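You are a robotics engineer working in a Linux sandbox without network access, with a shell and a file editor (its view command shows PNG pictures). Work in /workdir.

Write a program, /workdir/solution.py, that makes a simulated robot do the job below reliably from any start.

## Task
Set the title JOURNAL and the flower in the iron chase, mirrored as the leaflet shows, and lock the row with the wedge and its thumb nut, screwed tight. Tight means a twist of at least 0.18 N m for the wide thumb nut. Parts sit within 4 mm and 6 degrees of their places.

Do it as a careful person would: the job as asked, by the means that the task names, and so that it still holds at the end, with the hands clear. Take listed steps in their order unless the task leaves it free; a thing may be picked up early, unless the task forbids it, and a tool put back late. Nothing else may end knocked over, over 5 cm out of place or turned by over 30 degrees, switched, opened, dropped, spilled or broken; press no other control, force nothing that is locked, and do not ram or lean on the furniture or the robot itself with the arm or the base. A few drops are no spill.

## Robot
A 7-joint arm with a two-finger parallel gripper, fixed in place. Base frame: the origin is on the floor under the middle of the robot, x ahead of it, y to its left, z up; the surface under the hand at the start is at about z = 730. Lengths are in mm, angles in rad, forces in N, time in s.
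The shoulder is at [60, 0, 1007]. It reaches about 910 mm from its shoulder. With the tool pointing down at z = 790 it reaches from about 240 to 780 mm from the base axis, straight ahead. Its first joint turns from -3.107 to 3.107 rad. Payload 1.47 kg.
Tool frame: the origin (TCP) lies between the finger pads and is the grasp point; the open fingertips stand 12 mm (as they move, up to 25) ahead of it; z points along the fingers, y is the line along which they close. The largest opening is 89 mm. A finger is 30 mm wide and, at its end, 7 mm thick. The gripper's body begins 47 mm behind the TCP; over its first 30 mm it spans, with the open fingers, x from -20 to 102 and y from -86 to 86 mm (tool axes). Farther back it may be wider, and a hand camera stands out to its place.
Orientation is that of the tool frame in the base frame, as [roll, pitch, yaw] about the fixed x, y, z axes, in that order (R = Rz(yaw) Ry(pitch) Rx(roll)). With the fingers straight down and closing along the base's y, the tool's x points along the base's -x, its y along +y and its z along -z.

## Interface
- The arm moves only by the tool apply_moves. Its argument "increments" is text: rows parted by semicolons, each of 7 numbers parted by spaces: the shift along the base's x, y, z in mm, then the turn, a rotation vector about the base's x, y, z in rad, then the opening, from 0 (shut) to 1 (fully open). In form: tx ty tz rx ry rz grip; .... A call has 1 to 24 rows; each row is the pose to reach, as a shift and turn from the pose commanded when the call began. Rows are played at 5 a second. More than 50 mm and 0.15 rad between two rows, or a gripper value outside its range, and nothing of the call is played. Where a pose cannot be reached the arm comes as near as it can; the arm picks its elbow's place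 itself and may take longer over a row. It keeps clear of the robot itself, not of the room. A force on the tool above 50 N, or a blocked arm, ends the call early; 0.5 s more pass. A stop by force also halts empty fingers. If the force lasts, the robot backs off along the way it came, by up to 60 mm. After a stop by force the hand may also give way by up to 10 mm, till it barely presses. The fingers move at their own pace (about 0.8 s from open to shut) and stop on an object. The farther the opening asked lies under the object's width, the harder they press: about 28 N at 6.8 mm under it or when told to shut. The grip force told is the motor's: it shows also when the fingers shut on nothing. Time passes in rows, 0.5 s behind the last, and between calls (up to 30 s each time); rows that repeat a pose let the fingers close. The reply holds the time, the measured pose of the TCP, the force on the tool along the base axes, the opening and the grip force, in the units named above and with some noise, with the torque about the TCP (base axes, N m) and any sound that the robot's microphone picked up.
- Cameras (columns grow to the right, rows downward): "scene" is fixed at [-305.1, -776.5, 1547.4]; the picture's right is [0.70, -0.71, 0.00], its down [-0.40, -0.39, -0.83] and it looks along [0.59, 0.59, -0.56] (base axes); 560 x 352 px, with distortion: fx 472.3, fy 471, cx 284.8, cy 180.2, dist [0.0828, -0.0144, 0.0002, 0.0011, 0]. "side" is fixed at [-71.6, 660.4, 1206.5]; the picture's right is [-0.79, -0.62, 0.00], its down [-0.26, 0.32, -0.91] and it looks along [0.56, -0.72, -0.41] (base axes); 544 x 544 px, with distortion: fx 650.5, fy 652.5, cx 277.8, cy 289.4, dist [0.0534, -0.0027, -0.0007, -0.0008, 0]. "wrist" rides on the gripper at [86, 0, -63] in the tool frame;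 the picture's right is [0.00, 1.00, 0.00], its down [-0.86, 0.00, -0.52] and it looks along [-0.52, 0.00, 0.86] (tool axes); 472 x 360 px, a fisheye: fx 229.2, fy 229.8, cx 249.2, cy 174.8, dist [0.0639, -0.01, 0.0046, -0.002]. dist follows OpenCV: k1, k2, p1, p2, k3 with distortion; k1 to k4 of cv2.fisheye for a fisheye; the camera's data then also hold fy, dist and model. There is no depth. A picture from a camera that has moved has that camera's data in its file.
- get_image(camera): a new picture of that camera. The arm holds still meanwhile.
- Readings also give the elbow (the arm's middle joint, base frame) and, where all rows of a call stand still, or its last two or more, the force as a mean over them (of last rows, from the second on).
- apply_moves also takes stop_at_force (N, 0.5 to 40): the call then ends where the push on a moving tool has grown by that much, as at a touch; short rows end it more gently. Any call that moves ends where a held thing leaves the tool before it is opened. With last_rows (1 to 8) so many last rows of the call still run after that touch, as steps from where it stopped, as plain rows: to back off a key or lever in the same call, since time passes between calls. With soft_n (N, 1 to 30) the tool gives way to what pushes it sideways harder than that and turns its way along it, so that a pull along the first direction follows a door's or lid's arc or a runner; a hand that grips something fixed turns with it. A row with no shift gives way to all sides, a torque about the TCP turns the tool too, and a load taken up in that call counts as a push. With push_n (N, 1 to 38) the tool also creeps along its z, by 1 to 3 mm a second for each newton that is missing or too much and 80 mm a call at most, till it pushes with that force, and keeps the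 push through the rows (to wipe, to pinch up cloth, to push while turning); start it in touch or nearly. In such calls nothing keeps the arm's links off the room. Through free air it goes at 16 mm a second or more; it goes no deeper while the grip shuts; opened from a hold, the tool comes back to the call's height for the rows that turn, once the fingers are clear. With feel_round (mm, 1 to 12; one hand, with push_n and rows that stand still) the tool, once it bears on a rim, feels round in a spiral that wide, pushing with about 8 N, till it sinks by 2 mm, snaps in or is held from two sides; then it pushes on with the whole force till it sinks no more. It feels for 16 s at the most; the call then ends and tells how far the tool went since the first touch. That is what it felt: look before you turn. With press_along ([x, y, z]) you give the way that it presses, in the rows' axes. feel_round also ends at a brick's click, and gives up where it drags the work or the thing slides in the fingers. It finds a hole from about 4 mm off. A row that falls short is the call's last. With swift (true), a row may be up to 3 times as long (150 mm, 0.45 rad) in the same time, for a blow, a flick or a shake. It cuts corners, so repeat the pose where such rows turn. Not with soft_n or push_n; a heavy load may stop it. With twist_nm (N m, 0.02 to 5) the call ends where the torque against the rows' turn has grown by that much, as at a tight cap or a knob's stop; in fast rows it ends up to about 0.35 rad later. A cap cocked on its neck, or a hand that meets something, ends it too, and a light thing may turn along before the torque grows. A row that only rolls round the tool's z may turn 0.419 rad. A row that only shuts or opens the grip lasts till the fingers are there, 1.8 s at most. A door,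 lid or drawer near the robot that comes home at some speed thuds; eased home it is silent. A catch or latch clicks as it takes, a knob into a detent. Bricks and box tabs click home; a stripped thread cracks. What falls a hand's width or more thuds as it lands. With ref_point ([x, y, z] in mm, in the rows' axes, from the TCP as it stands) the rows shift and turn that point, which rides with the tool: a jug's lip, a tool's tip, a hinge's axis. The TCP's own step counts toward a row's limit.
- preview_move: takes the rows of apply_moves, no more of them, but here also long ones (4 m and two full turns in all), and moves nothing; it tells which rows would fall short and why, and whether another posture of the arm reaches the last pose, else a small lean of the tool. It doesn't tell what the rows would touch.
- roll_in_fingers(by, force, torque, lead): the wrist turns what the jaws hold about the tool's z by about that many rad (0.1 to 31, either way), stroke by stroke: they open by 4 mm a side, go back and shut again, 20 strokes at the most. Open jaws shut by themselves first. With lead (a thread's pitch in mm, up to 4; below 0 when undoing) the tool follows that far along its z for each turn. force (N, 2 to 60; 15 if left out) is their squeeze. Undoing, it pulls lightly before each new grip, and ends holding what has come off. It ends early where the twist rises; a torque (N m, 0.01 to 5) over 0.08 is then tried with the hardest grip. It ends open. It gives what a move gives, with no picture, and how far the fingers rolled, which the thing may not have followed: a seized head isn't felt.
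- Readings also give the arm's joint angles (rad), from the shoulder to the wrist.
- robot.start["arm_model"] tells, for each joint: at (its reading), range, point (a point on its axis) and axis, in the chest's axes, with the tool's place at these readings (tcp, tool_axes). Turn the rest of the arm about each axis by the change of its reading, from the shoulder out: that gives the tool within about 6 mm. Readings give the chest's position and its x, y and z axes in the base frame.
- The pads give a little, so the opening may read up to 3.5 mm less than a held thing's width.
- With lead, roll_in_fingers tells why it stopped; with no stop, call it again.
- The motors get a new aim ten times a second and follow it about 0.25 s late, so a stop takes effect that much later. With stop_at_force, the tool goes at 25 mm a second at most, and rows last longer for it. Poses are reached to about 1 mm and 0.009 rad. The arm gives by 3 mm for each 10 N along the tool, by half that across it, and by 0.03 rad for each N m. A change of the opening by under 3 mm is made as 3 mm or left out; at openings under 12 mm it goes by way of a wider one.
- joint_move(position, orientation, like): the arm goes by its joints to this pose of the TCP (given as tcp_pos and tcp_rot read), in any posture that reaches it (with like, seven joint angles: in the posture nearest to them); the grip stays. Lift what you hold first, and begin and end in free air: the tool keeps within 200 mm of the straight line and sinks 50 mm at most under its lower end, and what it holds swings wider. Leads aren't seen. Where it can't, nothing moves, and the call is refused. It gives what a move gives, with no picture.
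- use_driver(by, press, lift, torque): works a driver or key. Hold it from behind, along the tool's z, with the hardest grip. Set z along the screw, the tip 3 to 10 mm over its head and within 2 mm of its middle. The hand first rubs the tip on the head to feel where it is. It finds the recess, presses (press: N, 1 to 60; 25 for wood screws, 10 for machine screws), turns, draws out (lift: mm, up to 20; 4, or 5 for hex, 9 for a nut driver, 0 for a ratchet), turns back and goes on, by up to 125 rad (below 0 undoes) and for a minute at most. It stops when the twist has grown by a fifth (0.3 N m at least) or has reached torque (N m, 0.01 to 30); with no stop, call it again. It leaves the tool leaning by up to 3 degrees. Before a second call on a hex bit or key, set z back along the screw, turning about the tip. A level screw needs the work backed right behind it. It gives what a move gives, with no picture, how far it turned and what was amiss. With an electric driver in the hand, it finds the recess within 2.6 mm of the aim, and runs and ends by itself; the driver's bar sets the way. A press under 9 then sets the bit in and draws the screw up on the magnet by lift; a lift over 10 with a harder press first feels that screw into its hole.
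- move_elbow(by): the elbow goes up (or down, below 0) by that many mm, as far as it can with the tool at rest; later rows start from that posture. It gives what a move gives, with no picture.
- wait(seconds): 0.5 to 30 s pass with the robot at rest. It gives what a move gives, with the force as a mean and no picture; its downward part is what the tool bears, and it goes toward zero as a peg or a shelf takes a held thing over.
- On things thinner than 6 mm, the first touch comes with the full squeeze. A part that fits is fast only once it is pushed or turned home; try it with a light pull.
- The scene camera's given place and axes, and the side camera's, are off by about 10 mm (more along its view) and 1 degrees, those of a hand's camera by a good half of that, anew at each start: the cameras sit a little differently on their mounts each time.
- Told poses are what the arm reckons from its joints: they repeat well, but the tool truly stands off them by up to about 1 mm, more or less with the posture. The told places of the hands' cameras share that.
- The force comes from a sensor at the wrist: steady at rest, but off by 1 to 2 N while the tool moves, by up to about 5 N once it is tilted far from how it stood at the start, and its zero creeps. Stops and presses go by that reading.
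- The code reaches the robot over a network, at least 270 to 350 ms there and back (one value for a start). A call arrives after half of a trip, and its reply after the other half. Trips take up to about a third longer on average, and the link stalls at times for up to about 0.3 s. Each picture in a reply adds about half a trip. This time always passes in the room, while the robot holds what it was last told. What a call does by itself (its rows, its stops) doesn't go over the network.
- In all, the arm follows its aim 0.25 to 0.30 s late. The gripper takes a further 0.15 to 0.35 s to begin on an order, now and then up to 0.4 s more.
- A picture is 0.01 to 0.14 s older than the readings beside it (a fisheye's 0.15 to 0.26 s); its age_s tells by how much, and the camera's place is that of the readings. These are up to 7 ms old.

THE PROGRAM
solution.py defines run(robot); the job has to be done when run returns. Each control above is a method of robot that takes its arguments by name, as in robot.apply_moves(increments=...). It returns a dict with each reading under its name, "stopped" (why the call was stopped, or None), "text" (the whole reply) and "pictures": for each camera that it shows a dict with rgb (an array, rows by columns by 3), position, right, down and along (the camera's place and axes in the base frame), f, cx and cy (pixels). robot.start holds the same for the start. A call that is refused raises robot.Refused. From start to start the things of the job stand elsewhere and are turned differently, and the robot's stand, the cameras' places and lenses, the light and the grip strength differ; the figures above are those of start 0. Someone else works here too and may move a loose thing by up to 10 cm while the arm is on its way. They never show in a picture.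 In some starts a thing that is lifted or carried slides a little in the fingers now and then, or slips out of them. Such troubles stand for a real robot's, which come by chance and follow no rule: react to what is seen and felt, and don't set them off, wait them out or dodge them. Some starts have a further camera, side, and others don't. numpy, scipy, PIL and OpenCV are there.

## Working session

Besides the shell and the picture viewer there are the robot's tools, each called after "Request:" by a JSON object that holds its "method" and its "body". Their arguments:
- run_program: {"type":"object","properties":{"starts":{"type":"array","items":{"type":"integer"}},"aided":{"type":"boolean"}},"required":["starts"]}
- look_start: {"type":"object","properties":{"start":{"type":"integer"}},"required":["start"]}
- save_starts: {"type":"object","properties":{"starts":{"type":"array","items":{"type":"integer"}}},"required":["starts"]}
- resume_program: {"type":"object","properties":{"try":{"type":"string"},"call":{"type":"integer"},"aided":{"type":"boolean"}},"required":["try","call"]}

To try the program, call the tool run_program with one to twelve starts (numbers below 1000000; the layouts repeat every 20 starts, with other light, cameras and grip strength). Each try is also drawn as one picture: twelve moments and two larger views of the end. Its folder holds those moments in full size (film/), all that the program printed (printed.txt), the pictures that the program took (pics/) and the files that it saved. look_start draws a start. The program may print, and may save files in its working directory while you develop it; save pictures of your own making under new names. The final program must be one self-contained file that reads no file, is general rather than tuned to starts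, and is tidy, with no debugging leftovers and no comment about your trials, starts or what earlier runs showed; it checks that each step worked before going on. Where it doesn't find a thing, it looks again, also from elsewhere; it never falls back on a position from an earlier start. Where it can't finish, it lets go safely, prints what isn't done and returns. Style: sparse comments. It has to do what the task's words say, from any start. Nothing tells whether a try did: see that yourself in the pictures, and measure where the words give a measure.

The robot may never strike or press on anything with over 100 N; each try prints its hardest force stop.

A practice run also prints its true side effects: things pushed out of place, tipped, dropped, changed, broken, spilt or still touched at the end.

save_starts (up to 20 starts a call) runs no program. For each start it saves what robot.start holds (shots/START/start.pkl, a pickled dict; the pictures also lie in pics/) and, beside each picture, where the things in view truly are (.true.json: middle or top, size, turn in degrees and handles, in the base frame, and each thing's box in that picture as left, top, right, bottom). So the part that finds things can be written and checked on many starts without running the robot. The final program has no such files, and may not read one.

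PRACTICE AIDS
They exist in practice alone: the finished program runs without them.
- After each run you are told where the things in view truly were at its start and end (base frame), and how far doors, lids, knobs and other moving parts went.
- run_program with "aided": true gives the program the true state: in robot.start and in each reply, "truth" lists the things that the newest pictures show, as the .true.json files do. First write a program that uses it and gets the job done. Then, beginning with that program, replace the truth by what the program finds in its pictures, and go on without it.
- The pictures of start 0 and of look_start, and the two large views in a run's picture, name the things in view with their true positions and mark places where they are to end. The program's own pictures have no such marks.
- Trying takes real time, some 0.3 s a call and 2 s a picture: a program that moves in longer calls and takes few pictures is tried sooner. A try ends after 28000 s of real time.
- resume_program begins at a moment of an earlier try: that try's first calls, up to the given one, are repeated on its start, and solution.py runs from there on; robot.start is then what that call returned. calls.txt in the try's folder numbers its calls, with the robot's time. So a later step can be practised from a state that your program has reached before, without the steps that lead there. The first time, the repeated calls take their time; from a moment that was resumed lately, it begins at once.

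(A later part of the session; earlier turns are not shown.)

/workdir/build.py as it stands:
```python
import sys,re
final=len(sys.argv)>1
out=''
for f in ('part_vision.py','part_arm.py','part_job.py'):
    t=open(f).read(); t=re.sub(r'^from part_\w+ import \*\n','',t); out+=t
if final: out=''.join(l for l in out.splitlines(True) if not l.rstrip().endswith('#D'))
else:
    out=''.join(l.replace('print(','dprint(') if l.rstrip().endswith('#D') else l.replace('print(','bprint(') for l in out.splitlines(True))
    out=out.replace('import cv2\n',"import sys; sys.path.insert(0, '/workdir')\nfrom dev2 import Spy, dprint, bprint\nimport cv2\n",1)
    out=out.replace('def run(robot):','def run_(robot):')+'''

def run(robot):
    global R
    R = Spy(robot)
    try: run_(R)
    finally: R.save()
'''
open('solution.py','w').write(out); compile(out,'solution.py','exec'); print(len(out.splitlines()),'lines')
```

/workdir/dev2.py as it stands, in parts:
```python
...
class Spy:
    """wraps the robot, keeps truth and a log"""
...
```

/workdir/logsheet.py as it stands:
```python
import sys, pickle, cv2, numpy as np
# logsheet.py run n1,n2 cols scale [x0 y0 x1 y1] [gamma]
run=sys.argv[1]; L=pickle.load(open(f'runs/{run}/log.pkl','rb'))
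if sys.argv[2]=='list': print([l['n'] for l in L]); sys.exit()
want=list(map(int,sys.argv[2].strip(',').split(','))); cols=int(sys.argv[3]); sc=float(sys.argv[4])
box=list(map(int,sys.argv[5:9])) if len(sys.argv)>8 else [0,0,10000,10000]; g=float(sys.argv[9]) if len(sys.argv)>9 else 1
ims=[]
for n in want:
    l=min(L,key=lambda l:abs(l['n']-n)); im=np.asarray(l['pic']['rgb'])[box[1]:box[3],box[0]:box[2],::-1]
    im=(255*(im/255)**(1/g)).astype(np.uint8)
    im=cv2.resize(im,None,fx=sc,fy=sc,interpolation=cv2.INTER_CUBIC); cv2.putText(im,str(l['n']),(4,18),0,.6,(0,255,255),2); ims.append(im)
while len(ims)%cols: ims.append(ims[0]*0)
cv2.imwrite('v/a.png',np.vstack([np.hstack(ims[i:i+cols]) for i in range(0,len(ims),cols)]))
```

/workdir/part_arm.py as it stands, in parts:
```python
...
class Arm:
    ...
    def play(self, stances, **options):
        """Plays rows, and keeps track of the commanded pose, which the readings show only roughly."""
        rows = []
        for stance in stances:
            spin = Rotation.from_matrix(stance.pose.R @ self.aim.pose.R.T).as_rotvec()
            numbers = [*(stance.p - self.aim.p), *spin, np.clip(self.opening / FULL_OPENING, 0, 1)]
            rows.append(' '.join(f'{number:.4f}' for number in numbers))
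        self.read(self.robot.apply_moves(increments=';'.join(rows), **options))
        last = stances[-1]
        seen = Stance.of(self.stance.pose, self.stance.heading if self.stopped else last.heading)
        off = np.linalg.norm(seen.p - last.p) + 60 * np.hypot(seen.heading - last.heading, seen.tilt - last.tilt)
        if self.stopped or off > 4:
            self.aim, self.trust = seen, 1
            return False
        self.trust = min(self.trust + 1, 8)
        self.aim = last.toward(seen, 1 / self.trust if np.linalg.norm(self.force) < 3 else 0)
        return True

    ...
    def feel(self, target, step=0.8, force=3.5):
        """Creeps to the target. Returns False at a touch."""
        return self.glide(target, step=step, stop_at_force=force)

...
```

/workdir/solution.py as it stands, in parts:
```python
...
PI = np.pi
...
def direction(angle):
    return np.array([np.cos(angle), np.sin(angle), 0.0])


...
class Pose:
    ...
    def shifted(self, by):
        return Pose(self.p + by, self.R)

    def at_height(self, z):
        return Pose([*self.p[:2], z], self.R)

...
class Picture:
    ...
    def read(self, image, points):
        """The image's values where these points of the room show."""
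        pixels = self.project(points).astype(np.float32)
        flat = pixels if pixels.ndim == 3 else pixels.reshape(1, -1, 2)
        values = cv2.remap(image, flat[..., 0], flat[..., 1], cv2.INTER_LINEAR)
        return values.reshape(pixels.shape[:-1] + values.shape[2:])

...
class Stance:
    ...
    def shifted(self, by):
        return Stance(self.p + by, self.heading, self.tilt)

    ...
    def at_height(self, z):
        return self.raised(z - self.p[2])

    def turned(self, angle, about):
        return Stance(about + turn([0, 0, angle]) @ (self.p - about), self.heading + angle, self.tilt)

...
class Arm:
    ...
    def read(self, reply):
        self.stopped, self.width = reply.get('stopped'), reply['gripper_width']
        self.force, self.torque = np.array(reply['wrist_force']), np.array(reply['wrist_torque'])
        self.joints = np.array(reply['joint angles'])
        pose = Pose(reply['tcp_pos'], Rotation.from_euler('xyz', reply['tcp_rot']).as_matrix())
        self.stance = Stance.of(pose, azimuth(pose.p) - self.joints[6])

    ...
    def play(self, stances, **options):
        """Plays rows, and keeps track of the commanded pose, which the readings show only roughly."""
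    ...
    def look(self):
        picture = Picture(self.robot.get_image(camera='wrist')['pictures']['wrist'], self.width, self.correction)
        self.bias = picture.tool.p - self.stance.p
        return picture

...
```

```bash
cd /workdir; awk '$1>=212 && $1<=266' runs/018_start0/all.txt | sed 's/apply_moves//; s/stop_at_force/sf/' | cut -c1-150 | grep -v "^24[0-9]"; grep "track" runs/018_start0/trace.txt | tail -7
```

```text
212  {} 456.6 [352.5, 287.8, 812.1] [3.141, 0.0, 1.653] F [0.1, -0.3, -0.1] T [0.03, 0.0, 0.0] w 30.1 28.2 [1.965, 0.206, -1.173, 2.445, 0.319, 0.641,
213  {} 460.7 [350.6, -67.4, 812.1] [-3.14, 0.002, 2.819] F [-0.3, -0.3, 0.2] T [0.04, -0.05, -0.01] w 30.1 28.0 [0.979, -0.86, -1.316, 2.754, -1.052,
215  {} 462.6 [350.1, -67.6, 811.9] [-3.14, 0.002, 2.819] F [0.0, -0.2, 0.2] T [0.03, -0.02, 0.0] w 30.1 28.6 [0.976, -0.862, -1.316, 2.756, -1.052, 1
216  {'sf': 3.5} 464.9 [350.2, -67.6, 797.8] [-3.14, 0.002, 2.819] F [0.2, -0.3, 0.1] T [0.04, 0.01, 0.0] w 30.1 28.3 [1.011, -0.833, -1.382, 2.761, -
217  {'sf': 3.5} 470.2 [350.3, -68.2, 782.1] [-3.14, 0.002, 2.819] F [-0.1, -0.4, 0.2] T [0.05, -0.03, 0.0] w 30.1 27.9 [1.059, -0.801, -1.464, 2.761,
218  {'sf': 2.5} 473.1 [351.4, -67.8, 781.7] [-3.14, 0.002, 2.819] F [-1.2, -0.4, 0.2] T [0.07, 0.01, 0.01] w 30.1 28.4 [1.068, -0.798, -1.47, 2.758, 
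219  {} 474.4 [350.4, -67.7, 782.0] [3.138, -0.003, 2.817] F [0.1, -0.3, 0.3] T [0.04, 0.0, 0.0] w 30.1 27.8 [1.065, -0.803, -1.47, 2.756, -1.134, 0.9
220  {'sf': 3.5} 478.1 [350.7, -68.0, 774.5] [3.138, -0.003, 2.817] F [-0.3, -0.3, 0.8] T [0.03, -0.04, -0.01] w 30.1 27.4 [1.091, -0.789, -1.511, 2.7
221  {} 479.6 [350.7, -68.0, 776.7] [-3.14, 0.004, 2.826] F [0.2, 0.1, 0.0] T [-0.02, 0.02, 0.0] w 30.1 28.2 [1.079, -0.789, -1.494, 2.761, -1.161, 0.
222  {'sf': 3.5} 481.7 [350.6, -68.0, 774.4] [-3.14, 0.004, 2.826] F [0.2, -0.6, 0.4] T [0.06, 0.0, 0.01] w 30.1 27.5 [1.087, -0.785, -1.508, 2.759, -
223  {} 483.2 [350.5, -67.9, 776.4] [3.14, -0.003, 2.808] F [0.8, -0.1, 0.3] T [-0.01, -0.01, 0.01] w 30.1 27.6 [1.082, -0.787, -1.499, 2.756, -1.148,
224  {'sf': 3.5} 485.4 [350.5, -67.8, 774.1] [3.14, -0.005, 2.808] F [-0.1, 0.1, 0.3] T [0.0, -0.03, 0.0] w 30.1 28.0 [1.093, -0.784, -1.511, 2.756, -
225  {} 487.0 [350.6, -67.9, 776.5] [-3.14, 0.004, 2.843] F [0.0, -0.2, 0.2] T [0.03, -0.01, 0.0] w 30.1 28.8 [1.08, -0.789, -1.494, 2.761, -1.161, 0.
226  {'sf': 3.5} 489.2 [351.0, -67.9, 774.4] [-3.14, 0.004, 2.843] F [0.3, -0.6, 0.6] T [0.05, 0.03, 0.0] w 30.1 28.3 [1.089, -0.784, -1.508, 2.759, -
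227  {} 490.7 [350.8, -68.1, 776.9] [3.14, -0.002, 2.796] F [2.8, -0.4, 0.1] T [0.0, -0.05, 0.02] w 30.1 28.2 [1.079, -0.782, -1.494, 2.759, -1.145, 0
228  {'sf': 3.5} 492.5 [350.6, -67.7, 774.4] [3.14, -0.002, 2.789] F [1.0, -0.9, 0.6] T [0.02, -0.04, 0.04] w 30.1 27.9 [1.087, -0.775, -1.508, 2.758,
229  {} 494.2 [350.2, -67.9, 776.5] [3.138, 0.0, 2.813] F [0.8, -1.0, 0.1] T [0.04, -0.05, 0.02] w 30.1 28.4 [1.075, -0.784, -1.496, 2.761, -1.15, 0.8
230  {'sf': 3.5} 496.2 [350.1, -67.6, 774.2] [3.14, 0.0, 2.813] F [0.3, 0.2, 0.2] T [0.07, -0.04, 0.02] w 30.1 27.4 [1.086, -0.778, -1.508, 2.759, -1.
231  {} 497.7 [350.7, -68.2, 776.3] [3.138, 0.0, 2.833] F [0.0, 0.6, 0.1] T [0.06, -0.01, -0.01] w 30.1 27.8 [1.08, -0.784, -1.499, 2.758, -1.15, 0.87
232  {'sf': 3.5} 499.8 [351.2, -68.5, 774.5] [3.14, 0.0, 2.833] F [0.2, -0.1, 0.5] T [0.03, -0.02, 0.0] w 30.1 27.7 [1.091, -0.78, -1.511, 2.756, -1.1
233  {} 501.4 [351.1, -68.2, 776.3] [3.138, -0.002, 2.805] F [-0.1, -0.4, 0.3] T [0.05, -0.02, 0.0] w 30.1 28.0 [1.08, -0.777, -1.499, 2.758, -1.145, 
234  {'sf': 3.5} 503.6 [351.3, -68.3, 774.5] [3.14, -0.002, 2.805] F [-0.2, -0.5, 0.7] T [0.03, -0.03, 0.0] w 30.1 28.0 [1.089, -0.773, -1.51, 2.756, 
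235  {} 505.0 [351.7, -67.5, 776.2] [3.138, -0.002, 2.84] F [-0.8, -0.3, -0.1] T [0.07, -0.03, 0.0] w 30.1 27.6 [1.087, -0.78, -1.501, 2.756, -1.147, 
236  {'sf': 3.5} 506.9 [351.7, -67.1, 774.3] [3.138, -0.002, 2.84] F [-0.3, -0.3, 0.3] T [0.04, -0.03, 0.01] w 30.1 28.4 [1.094, -0.777, -1.511, 2.756
237  {} 508.4 [350.8, -68.0, 776.5] [-3.141, 0.005, 2.794] F [0.0, -0.2, 0.2] T [0.03, -0.02, 0.0] w 30.1 28.1 [1.075, -0.77, -1.492, 2.763, -1.148, 0
238  {'sf': 3.5} 510.6 [350.9, -68.6, 774.5] [-3.141, 0.003, 2.794] F [0.0, -0.3, 0.8] T [0.01, 0.0, 0.01] w 30.1 28.2 [1.084, -0.766, -1.506, 2.761, 
239  {} 514.1 [335.2, -269.7, 812.4] [3.138, 0.0, 1.573] F [-0.1, -0.2, 0.3] T [0.01, -0.03, 0.0] w 30.1 27.8 [0.801, -0.675, -1.59, 2.477, -0.922, 0.
250  {} 537.6 [336.6, -267.5, 765.9] [3.14, 0.0, 1.565] F [-0.1, -0.2, 0.2] T [0.02, -0.02, 0.01] w 30.1 28.4 [0.974, -0.67, -1.82, 2.48, -1.031, 0.77
251  {} 539.5 [335.6, -268.0, 812.2] [3.14, 0.0, 1.573] F [-0.1, -0.3, -0.2] T [0.02, -0.03, 0.02] w 30.1 27.7 [0.803, -0.653, -1.59, 2.482, -0.904, 0
252  {} 542.6 [350.5, -67.2, 811.9] [3.137, 0.003, 2.819] F [-0.3, -0.6, 0.1] T [0.08, -0.04, 0.0] w 30.1 27.7 [0.956, -0.817, -1.302, 2.761, -1.018, 
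254  {} 544.5 [349.2, -67.2, 811.8] [3.137, 0.003, 2.819] F [-0.4, -0.1, 0.1] T [0.01, -0.07, 0.01] w 30.1 28.0 [0.949, -0.82, -1.299, 2.765, -1.018, 
255  {'sf': 3.5} 546.8 [349.4, -67.5, 796.9] [3.138, 0.004, 2.817] F [0.2, -0.1, 0.1] T [-0.01, 0.02, 0.01] w 30.1 27.8 [0.988, -0.784, -1.37, 2.77, -
256  {'sf': 3.5} 551.9 [349.6, -67.4, 781.8] [-3.138, -0.002, 2.817] F [0.0, -0.1, 0.2] T [0.0, 0.0, 0.01] w 30.1 28.1 [1.056, -0.759, -1.459, 2.765, 
257  {'sf': 2.5} 554.5 [350.6, -66.9, 781.2] [-3.138, -0.002, 2.817] F [-0.9, 0.0, 0.4] T [0.03, 0.01, 0.01] w 30.1 28.2 [1.063, -0.756, -1.464, 2.761
258  {} 555.8 [349.9, -67.7, 781.1] [-3.138, 0.0, 2.817] F [-0.1, -0.2, 0.1] T [0.01, -0.02, 0.01] w 30.1 27.9 [1.058, -0.757, -1.463, 2.763, -1.114, 
259  {'sf': 3.5} 558.6 [349.8, -68.1, 775.6] [-3.138, 0.0, 2.817] F [-0.4, 0.1, 0.6] T [-0.03, -0.04, 0.0] w 30.1 28.3 [1.077, -0.747, -1.492, 2.763, 
260  {} 560.1 [349.4, -67.3, 777.8] [-3.138, 0.0, 2.826] F [0.1, -0.3, 0.1] T [0.02, -0.06, 0.0] w 30.1 28.2 [1.066, -0.752, -1.478, 2.766, -1.126, 0.
261  {'sf': 3.5} 563.2 [349.6, -66.8, 771.8] [-3.14, 0.0, 2.834] F [-0.4, -0.5, 0.4] T [0.05, -0.07, -0.02] w 30.1 28.4 [1.093, -0.742, -1.515, 2.765,
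262  {} 565.1 [349.7, -66.8, 771.9] [-3.14, 0.0, 2.834] F [-0.3, -0.5, 0.3] T [0.06, -0.06, 0.0] w 40.3 0.0 [1.093, -0.742, -1.515, 2.765, -1.145, 0.8
263  {} 566.6 [349.6, -67.0, 800.3] [-3.14, 0.0, 2.834] F [-0.3, -0.4, 0.1] T [0.05, -0.05, 0.0] w 40.3 0.1 [0.99, -0.792, -1.356, 2.765, -1.052, 0.93
264  {} 568.3 [391.2, -80.9, 844.8] [-3.14, 0.002, 2.815] F [-0.1, -0.2, 0.1] T [0.01, -0.02, 0.0] w 69.6 0.0 [1.063, -0.785, -1.297, 2.599, -0.913, 1
266  {} 574.6 [347.4, -235.7, 833.8] [-3.142, -0.005, -0.281] F [-0.2, -0.2, 0.2] T [0.03, -0.04, 0.0] w 59.5 0.0 [0.494, -0.251, -1.204, 2.567, -0.36
  track [-0.12  0.15 -0.12] 0.0002 1.00 [0.19 0.22 0.31] 0.0021
  track [ 0.67 -0.26 -0.17] 0.0002 1.00 [0.84 0.07 0.29] 0.0009
  track [-0.15  0.07  0.1 ] 0.0002 1.00 [0.18 0.3  0.42] 0.0026
  track [-0.16 -0.11  0.06] -0.0000 1.00 [0.18 0.3  0.41] 0.0025
  track [-0.33  0.41  0.15] 0.0002 1.00 [0.24 0.08 0.28] 0.0010
  track [ 0.33 -0.14  0.54] 0.0010 0.95 [0.19 0.16 0.39] 0.0017
  track [-0.74 -1.18 -0.46] 0.0061 1.00 [0.23 0.08 0.27] 0.0010
```

```bash
cd /workdir; python3 logsheet.py 018_start0 list; python3 logsheet.py 018_start0 214,253,265,340 2 2.4 130 40 370 250 1.6
```

```text
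[4, 6, 8, 10, 12, 14, 16, 18, 20, 22, 24, 27, 29, 31, 34, 36, 38, 40, 46, 57, 59, 61, 67, 78, 80, 82, 88, 99, 101, 103, 109, 120, 122, 124, 130, 141, 143, 145, 151, 162, 164, 166, 172, 183, 185, 187, 193, 204, 206, 208, 214, 245, 247, 253, 265, 268, 270, 277, 340]
```

View /workdir/v/a.png

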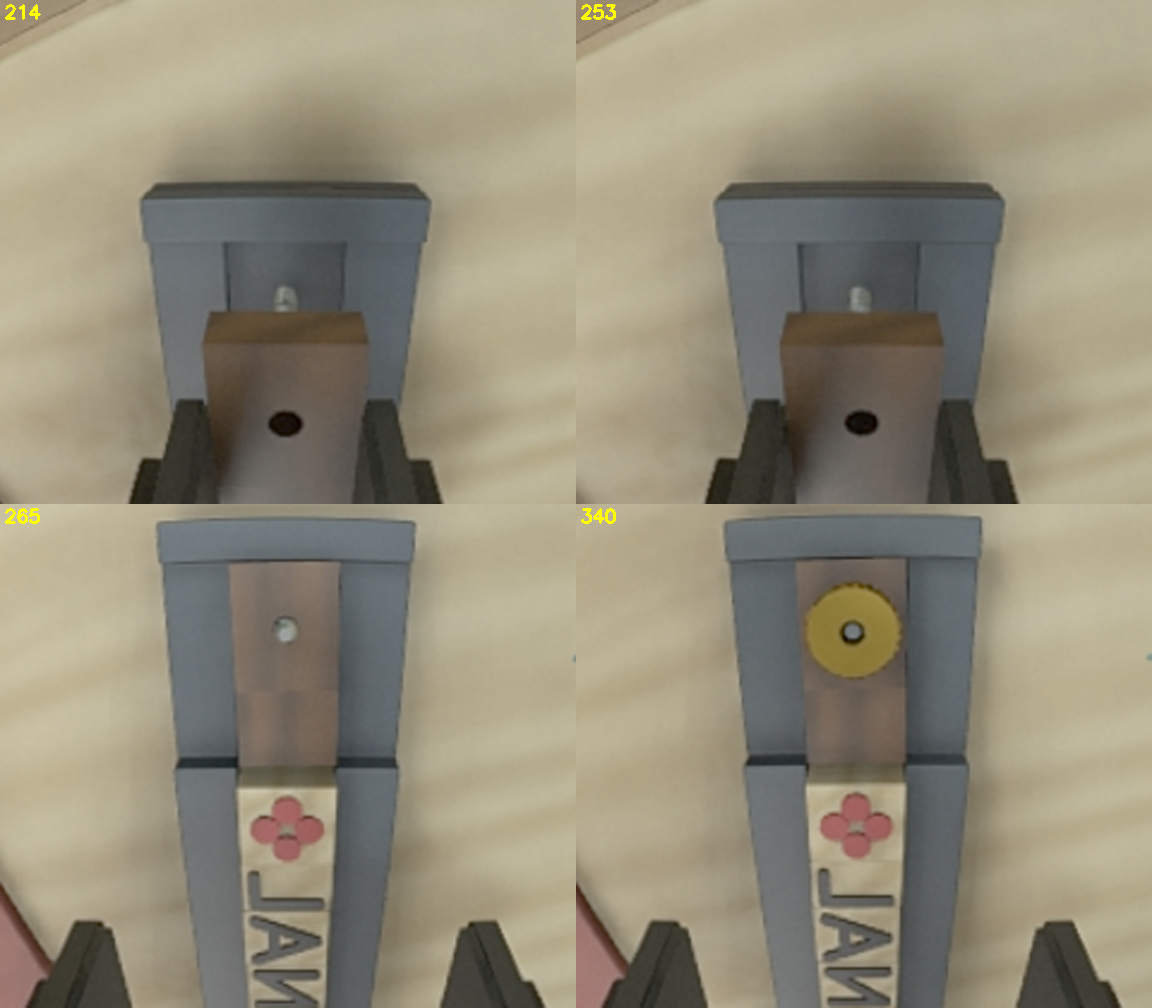

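```bash
cd /workdir; awk '$1>=205 && $1<=250' runs/018_start3/all.txt | sed 's/apply_moves//; s/stop_at_force/sf/' | cut -c1-130; grep "seen L\|gripped L" runs/018_start3/trace.txt | cut -c1-150; python3 logsheet.py 018_start3 211,214,216,222,224,232 3 1.0
```

```text
205  {} 464.5 [482.5, -5.1, 807.8] [3.14, -0.002, -1.744] F [0.2, -0.1, 0.1] T [0.01, 0.04, 0.0] w 40.0 0.1 [0.321, 0.129, -0.33, 
206  {} 466.0 [477.1, -31.8, 791.4] [3.138, -0.002, -1.744] F [0.1, 0.2, 0.2] T [-0.03, 0.02, -0.02] w 0.0 22.7 [0.278, 0.164, -0.
207  {'sf': 3.5} 470.5 [477.3, -31.8, 767.5] [3.14, -0.002, -1.744] F [0.1, 0.2, 0.3] T [-0.03, 0.02, -0.02] w 0.0 22.9 [0.262, 0.
208  {'sf': 3.5} 474.8 [479.6, -17.8, 766.8] [3.138, -0.003, -1.745] F [-0.6, -3.1, 0.3] T [-0.07, 0.01, -0.01] w 0.0 22.1 [0.288,
209  {} 476.6 [479.2, -19.6, 796.8] [3.14, -0.002, -1.744] F [0.0, 0.1, 0.1] T [-0.01, -0.01, -0.02] w 0.0 22.5 [0.298, 0.152, -0.
210  {} 478.3 [489.2, 39.6, 843.8] [3.137, 0.003, -1.746] F [0.1, 0.0, 0.0] T [0.01, 0.01, -0.01] w 70.0 0.1 [0.377, 0.068, -0.288
212  {} 479.9 [489.3, 39.1, 843.7] [3.137, 0.003, -1.746] F [0.0, -0.2, 0.0] T [0.03, 0.01, -0.02] w 70.0 0.1 [0.377, 0.068, -0.28
213  {} 481.2 [492.0, 48.8, 845.9] [3.137, 0.003, -1.746] F [0.1, 0.1, 0.0] T [0.0, 0.01, -0.01] w 60.0 0.0 [0.387, 0.073, -0.278,
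215  {} 483.2 [479.9, -1.2, 811.0] [3.137, 0.003, -1.746] F [0.1, 0.3, 0.3] T [-0.05, 0.01, 0.0] w 60.0 0.0 [0.318, 0.113, -0.319,
217  {} 485.2 [480.5, 2.7, 796.7] [3.134, 0.003, -1.655] F [-0.1, 0.0, 0.3] T [0.01, -0.03, -0.01] w 42.0 0.1 [0.311, 0.154, -0.3,
218  {'sf': 4} 487.5 [480.9, 3.0, 784.8] [3.136, 0.004, -1.654] F [0.2, 0.0, 0.3] T [0.0, 0.03, -0.01] w 42.0 0.1 [0.307, 0.187, -
219  {} 489.4 [482.8, 3.0, 786.5] [-3.138, 0.005, -1.654] F [3.8, -0.2, 0.5] T [0.01, -0.08, -0.23] w 30.4 27.8 [0.307, 0.183, -0.
220  {} 491.1 [480.5, 2.8, 811.5] [3.138, 0.0, -1.648] F [0.3, 0.3, 0.1] T [-0.05, 0.05, -0.01] w 30.4 28.6 [0.316, 0.113, -0.305,
221  {} 492.3 [482.4, -4.1, 811.0] [3.136, 0.0, -1.742] F [0.2, 0.2, 0.1] T [-0.03, 0.04, -0.01] w 30.4 27.8 [0.311, 0.122, -0.318
223  {} 494.8 [483.6, 2.9, 889.3] [3.136, 0.0, -1.742] F [0.3, 0.2, 0.0] T [-0.03, 0.03, 0.0] w 30.4 27.8 [0.319, -0.047, -0.311, 
225  {} 496.8 [483.5, 2.8, 889.0] [3.136, 0.0, -1.742] F [0.1, 0.2, 0.0] T [-0.03, 0.01, 0.0] w 30.4 28.0 [0.319, -0.047, -0.312, 
227  {} 498.7 [483.5, 2.8, 888.9] [3.136, 0.0, -1.742] F [0.1, 0.1, 0.1] T [-0.03, 0.01, 0.0] w 30.4 28.0 [0.319, -0.047, -0.312, 
229  {} 501.1 [483.8, 2.6, 959.0] [3.136, 0.0, -1.742] F [0.2, 0.1, 0.0] T [-0.02, 0.04, -0.01] w 30.0 28.1 [0.312, -0.145, -0.293
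231  {} 503.0 [479.0, 0.5, 958.9] [3.136, 0.0, -1.751] F [0.2, 0.0, 0.0] T [0.0, 0.03, -0.01] w 30.0 27.9 [0.309, -0.161, -0.293, 
233  {} 505.0 [479.1, 0.6, 958.9] [3.136, 0.0, -1.751] F [0.1, -0.1, 0.2] T [0.01, 0.01, 0.0] w 30.0 27.2 [0.309, -0.159, -0.293, 
235  {} 508.8 [443.9, -191.8, 811.3] [3.136, 0.002, -1.571] F [0.2, 0.2, 0.2] T [-0.02, 0.03, 0.0] w 30.0 28.4 [0.063, 0.155, -0.5
236  {'sf': 3.5} 513.0 [444.8, -192.1, 780.2] [3.136, 0.002, -1.571] F [0.3, 0.1, 0.2] T [-0.01, 0.05, 0.0] w 30.0 28.2 [0.089, 0.
237  {'sf': 3.5} 515.2 [444.8, -192.2, 776.4] [3.136, 0.002, -1.571] F [0.1, -0.1, 0.5] T [0.01, 0.01, 0.0] w 30.0 27.3 [0.084, 0.
238  {} 517.2 [444.8, -192.2, 776.4] [3.136, 0.002, -1.571] F [0.1, 0.0, 0.3] T [0.0, 0.01, 0.0] w 40.0 0.1 [0.084, 0.262, -0.529,
239  {} 518.6 [444.6, -192.1, 804.5] [3.136, 0.002, -1.571] F [0.3, 0.1, 0.0] T [-0.01, 0.04, -0.01] w 40.0 0.1 [0.113, 0.18, -0.5
240  {} 520.3 [444.2, -136.2, 840.1] [3.14, -0.002, -1.569] F [0.1, 0.1, 0.2] T [0.0, 0.02, -0.02] w 60.0 0.0 [0.208, 0.002, -0.54
242  {} 522.3 [444.0, -201.7, 811.2] [3.14, 0.0, -1.571] F [0.1, 0.1, 0.4] T [-0.01, 0.0, -0.01] w 60.0 0.1 [0.103, 0.175, -0.583,
244  {} 524.3 [444.4, -196.4, 787.2] [3.14, 0.0, -1.579] F [0.2, 0.2, 0.4] T [-0.03, 0.03, 0.0] w 42.0 0.1 [0.093, 0.236, -0.55, 2
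245  {'sf': 4} 526.9 [444.2, -195.9, 773.3] [3.14, -0.002, -1.579] F [0.2, 0.0, 0.4] T [0.0, 0.03, 0.0] w 42.0 0.0 [0.077, 0.274, 
246  {} 528.8 [444.2, -195.9, 773.5] [3.14, 0.0, -1.579] F [0.2, 0.0, 0.5] T [0.01, 0.02, 0.0] w 30.0 27.7 [0.077, 0.274, -0.527, 
247  {} 530.7 [444.0, -196.0, 811.4] [3.14, 0.0, -1.579] F [0.2, 0.2, -0.1] T [-0.04, 0.03, -0.01] w 30.0 28.0 [0.113, 0.164, -0.5
248  {} 533.3 [478.7, -5.5, 811.4] [3.138, -0.002, -1.743] F [0.2, 0.0, 0.3] T [0.0, 0.03, -0.01] w 30.0 28.1 [0.396, 0.113, -0.40
250  {} 535.1 [477.9, -4.6, 811.3] [3.138, -0.002, -1.743] F [0.2, 0.0, 0.0] T [-0.01, 0.05, -0.01] w 30.0 27.9 [0.398, 0.11, -0.4
  seen L [462.03 415.82   4.47] [-0.03 -0.06 -0.47] [-0.12 -0.31 -0.47] -0.002
197 gripped L t 444.4 p [462.5, 416.4, 773.4] [3.138, 0.0, 1.187] F [0.1, 0.1, 1.0] T [0.0, 0.01, 0.0] w 30.0 27.9 j7 -0.246  ['mean force: [0.09, 0.0
  seen L [480.88   2.27  16.27] [-0.14  1.48 -6.6 ] [ 1.06  5.02 -6.6 ] -0.091
219 gripped L t 489.4 p [482.8, 3.0, 786.5] [-3.138, 0.005, -1.654] F [3.8, -0.2, 0.5] T [0.01, -0.08, -0.23] w 30.4 27.8 j7 1.578  ['mean force: [2.7
  seen L [ 444.36 -196.75    4.72] [-0.01  0.09 -0.72] [ 0.    0.51 -0.72] -0.004
246 gripped L t 528.8 p [444.2, -195.9, 773.5] [3.14, 0.0, -1.579] F [0.2, 0.0, 0.5] T [0.01, 0.02, 0.0] w 30.0 27.7 j7 0.915  ['mean force: [0.18, 0.
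```

View /workdir/v/a.png

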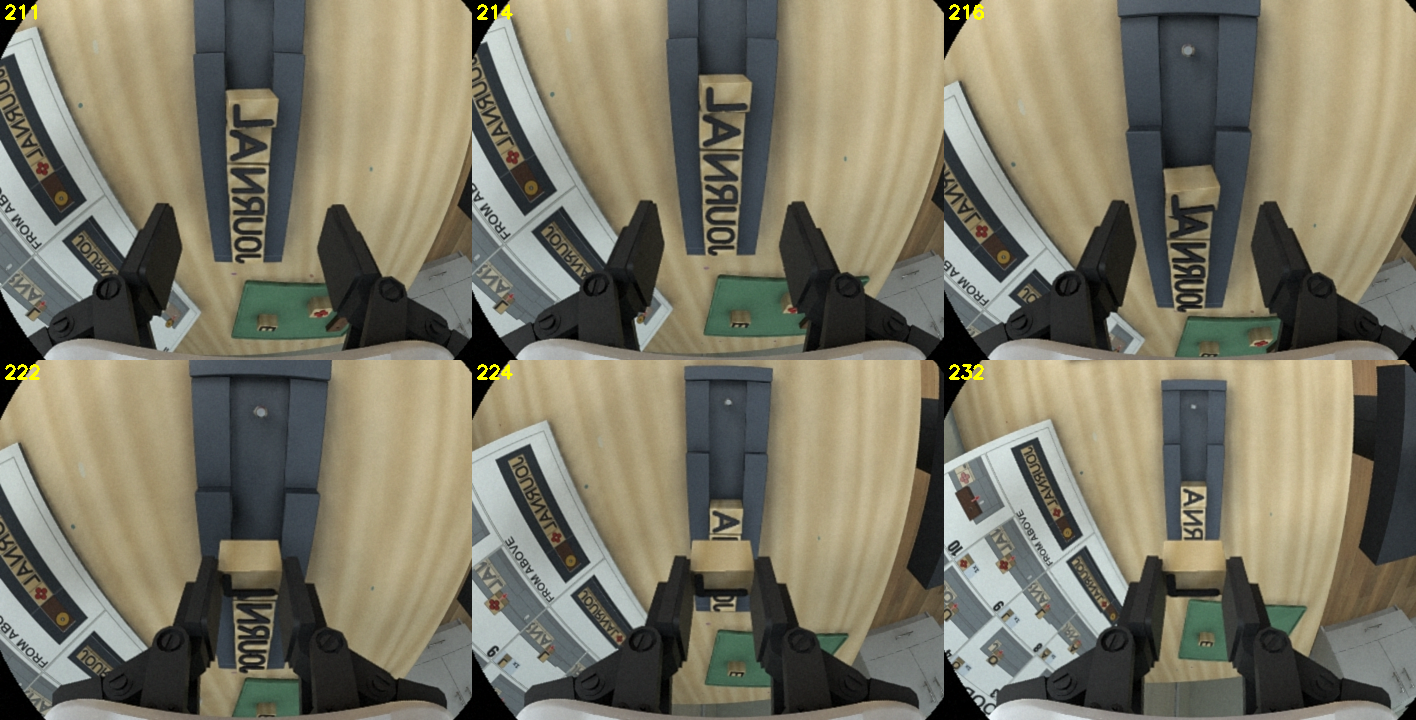

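```bash
cd /workdir; cat > mk_test.py <<'EOF'
import sys,re,subprocess
subprocess.run(['python3','build.py'])
s=open('solution.py').read()
s=s[:s.rindex('def run(robot):')]+open(sys.argv[1]).read()
open('solution.py','w').write(s); compile(s,'s','exec')
EOF
cat > tw.py <<'EOF'
def run(robot):
    global R
    R = Spy(robot)
    print(list(robot.start.keys()))
    if 'arm_model' not in R.start: R.start = dict(R.start, arm_model={'point': [[60, 0, 0]]})
    arm = Arm(R); arm.opening = 0
    base = arm.aim
    ahead = direction(np.radians(-19)); side = direction(np.radians(71))
    hole = base.p - 12 * ahead
    for rep in range(2):
        rows = [base.turned(0.018 * np.sin(k * PI / 3), hole).shifted(1.6 * np.sin(k * PI / 6) * side + 0.5 * np.sin(k * PI / 12) * ahead) for k in range(1, 25)]
        arm.play(rows, push_n=4)
        print(R.last['text'])
        arm.play([arm.aim] * 2); print(R.last['tcp_pos'], R.last['wrist_force'])
        base = base.at_height(arm.stance.p[2])
    arm.look(); print(R.th['wedge'], R.th['chase'])
EOF
python3 mk_test.py tw.py
```

```text
1133 lines
```

Request:
{"method": "resume_program", "body": {"try": "018_start0", "call": 220, "aided": true}}

```text
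start 0: the program ran to its end; ended at 493 s after 5 calls; force stops 0; side effects: ty wedge is still touched; picture: runs/019_start0/film.png
truly, at the start (base frame, mm): iron type chase middle [438.0, -97.0, 744.0], turned -19.0 degrees; letter j block middle [466.0, -383.0, 746.0], turned -91.0 degrees; letter o block middle [499.0, 226.0, 746.0], turned -89.0 degrees; letter u block middle [335.0, -258.0, 746.0], turned -92.0 degrees; letter r block middle [489.0, 342.0, 746.0], turned -87.0 degrees; letter n block middle [474.0, -267.0, 746.0], turned -90.0 degrees; letter a block middle [405.0, -262.0, 746.0], turned -91.0 degrees; letter l block middle [419.0, 336.0, 746.0], turned -89.0 degrees; flower ornament block middle [429.0, 220.0, 746.0], turned -83.0 degrees; dark wooden wedge middle [353.0, 289.0, 740.0], turned -85.0 degrees; wide thumb nut middle [328.0, -356.0, 739.0], turned -94.0 degrees; green type tray middle [424.0, 278.0, 734.0], turned -85.0 degrees; letter e block middle [494.0, 284.0, 746.0], turned -87.0 degrees
truly, at the end (base frame, mm): iron type chase middle [438.0, -97.0, 744.0], turned -19.0 degrees; letter j block middle [548.0, -134.0, 752.0], turned -19.0 degrees; letter o block middle [528.0, -127.0, 752.0], turned -19.0 degrees; letter u block middle [506.0, -119.0, 752.0], turned -19.0 degrees; letter r block middle [485.0, -113.0, 752.0], turned -19.0 degrees; letter n block middle [463.0, -105.0, 752.0], turned -19.0 degrees; letter a block middle [438.0, -97.0, 752.0], turned -19.0 degrees; letter l block middle [417.0, -90.0, 752.0], turned -19.0 degrees; flower ornament block middle [395.0, -82.0, 752.0], turned -19.0 degrees; dark wooden wedge middle [350.0, -68.0, 746.0], turned -19.0 degrees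; wide thumb nut middle [328.0, -356.0, 739.0], turned -94.0 degrees; red type tray middle [401.0, -320.0, 734.0], turned -94.0 degrees; letter t block middle [470.0, -325.0, 746.0], turned -90.0 degrees; letter k block middle [397.0, -378.0, 746.0], turned -91.0 degrees; green type tray middle [424.0, 278.0, 734.0], turned -85.0 degrees; typesetting leaflet middle [712.0, -32.0, 863.0], turned -88.0 degrees
['stopped', 'text', 'clock', 'tcp_pos', 'tcp_rot', 'wrist_force', 'wrist_torque', 'gripper_width', 'gripper_force', 'joint angles', 'elbow', "joints allow a turn about the tool's z of", 'chest position', 'chest axes', 'stopped in row 14', 'truth', 'pictures', 'arm_model']
clock: 483.8
tcp_pos: [350.4, -67.9, 770.4]
tcp_rot: [3.138, -0.002, 2.815]
wrist_force: [-0.9, -0.2, 3.7]
wrist_torque: [0.04, -0.04, -0.02]
gripper_width: 30.1
gripper_force: 28.0
joint angles: [1.105, -0.778, -1.534, 2.756, -1.171, 0.86, -2.232]
elbow: [15.0, -206.1, 1217.0]
joints allow a turn about the tool's z of: [5.934, -0.873]
chest position: [0.1, 0.0, 1006.8]
chest axes: [[1.0, 0.0, 0.0], [0.0, 1.0, 0.0], [0.0, 0.0, 1.0]]
[350.4, -67.8, 770.4] [-0.7, -0.6, 4.2]
clock: 490.8
tcp_pos: [350.5, -68.1, 770.4]
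tcp_rot: [3.138, -0.002, 2.817]
wrist_force: [-0.8, -0.7, 4.5]
wrist_torque: [0.04, -0.06, 0.02]
gripper_width: 30.1
gripper_force: 27.8
joint angles: [1.105, -0.773, -1.534, 2.756, -1.168, 0.857, -2.236]
elbow: [16.0, -205.0, 1218.0]
joints allow a turn about the tool's z of: [5.934, -0.873]
chest position: [0.1, 0.0, 1006.8]
chest axes: [[1.0, 0.0, 0.0001], [0.0, 1.0, 0.0], [-0.0001, 0.0, 1.0]]
[350.6, -68.1, 770.4] [-0.6, -0.5, 4.2]
{'name': 'dark wooden wedge', 'centre': [350.0, -68.0, 746.0], 'size': [61.0, 30.0, 12.0], 'yaw': -19.0, 'tilt': 0, 'foot_top_z': [740.0, 752.0]} {'name': 'iron type chase', 'centre': [438.0, -97.0, 744.0], 'size': [272.0, 72.0, 29.0], 'yaw': -19.0, 'tilt': 0, 'foot_top_z': [730.0, 759.0]}
```

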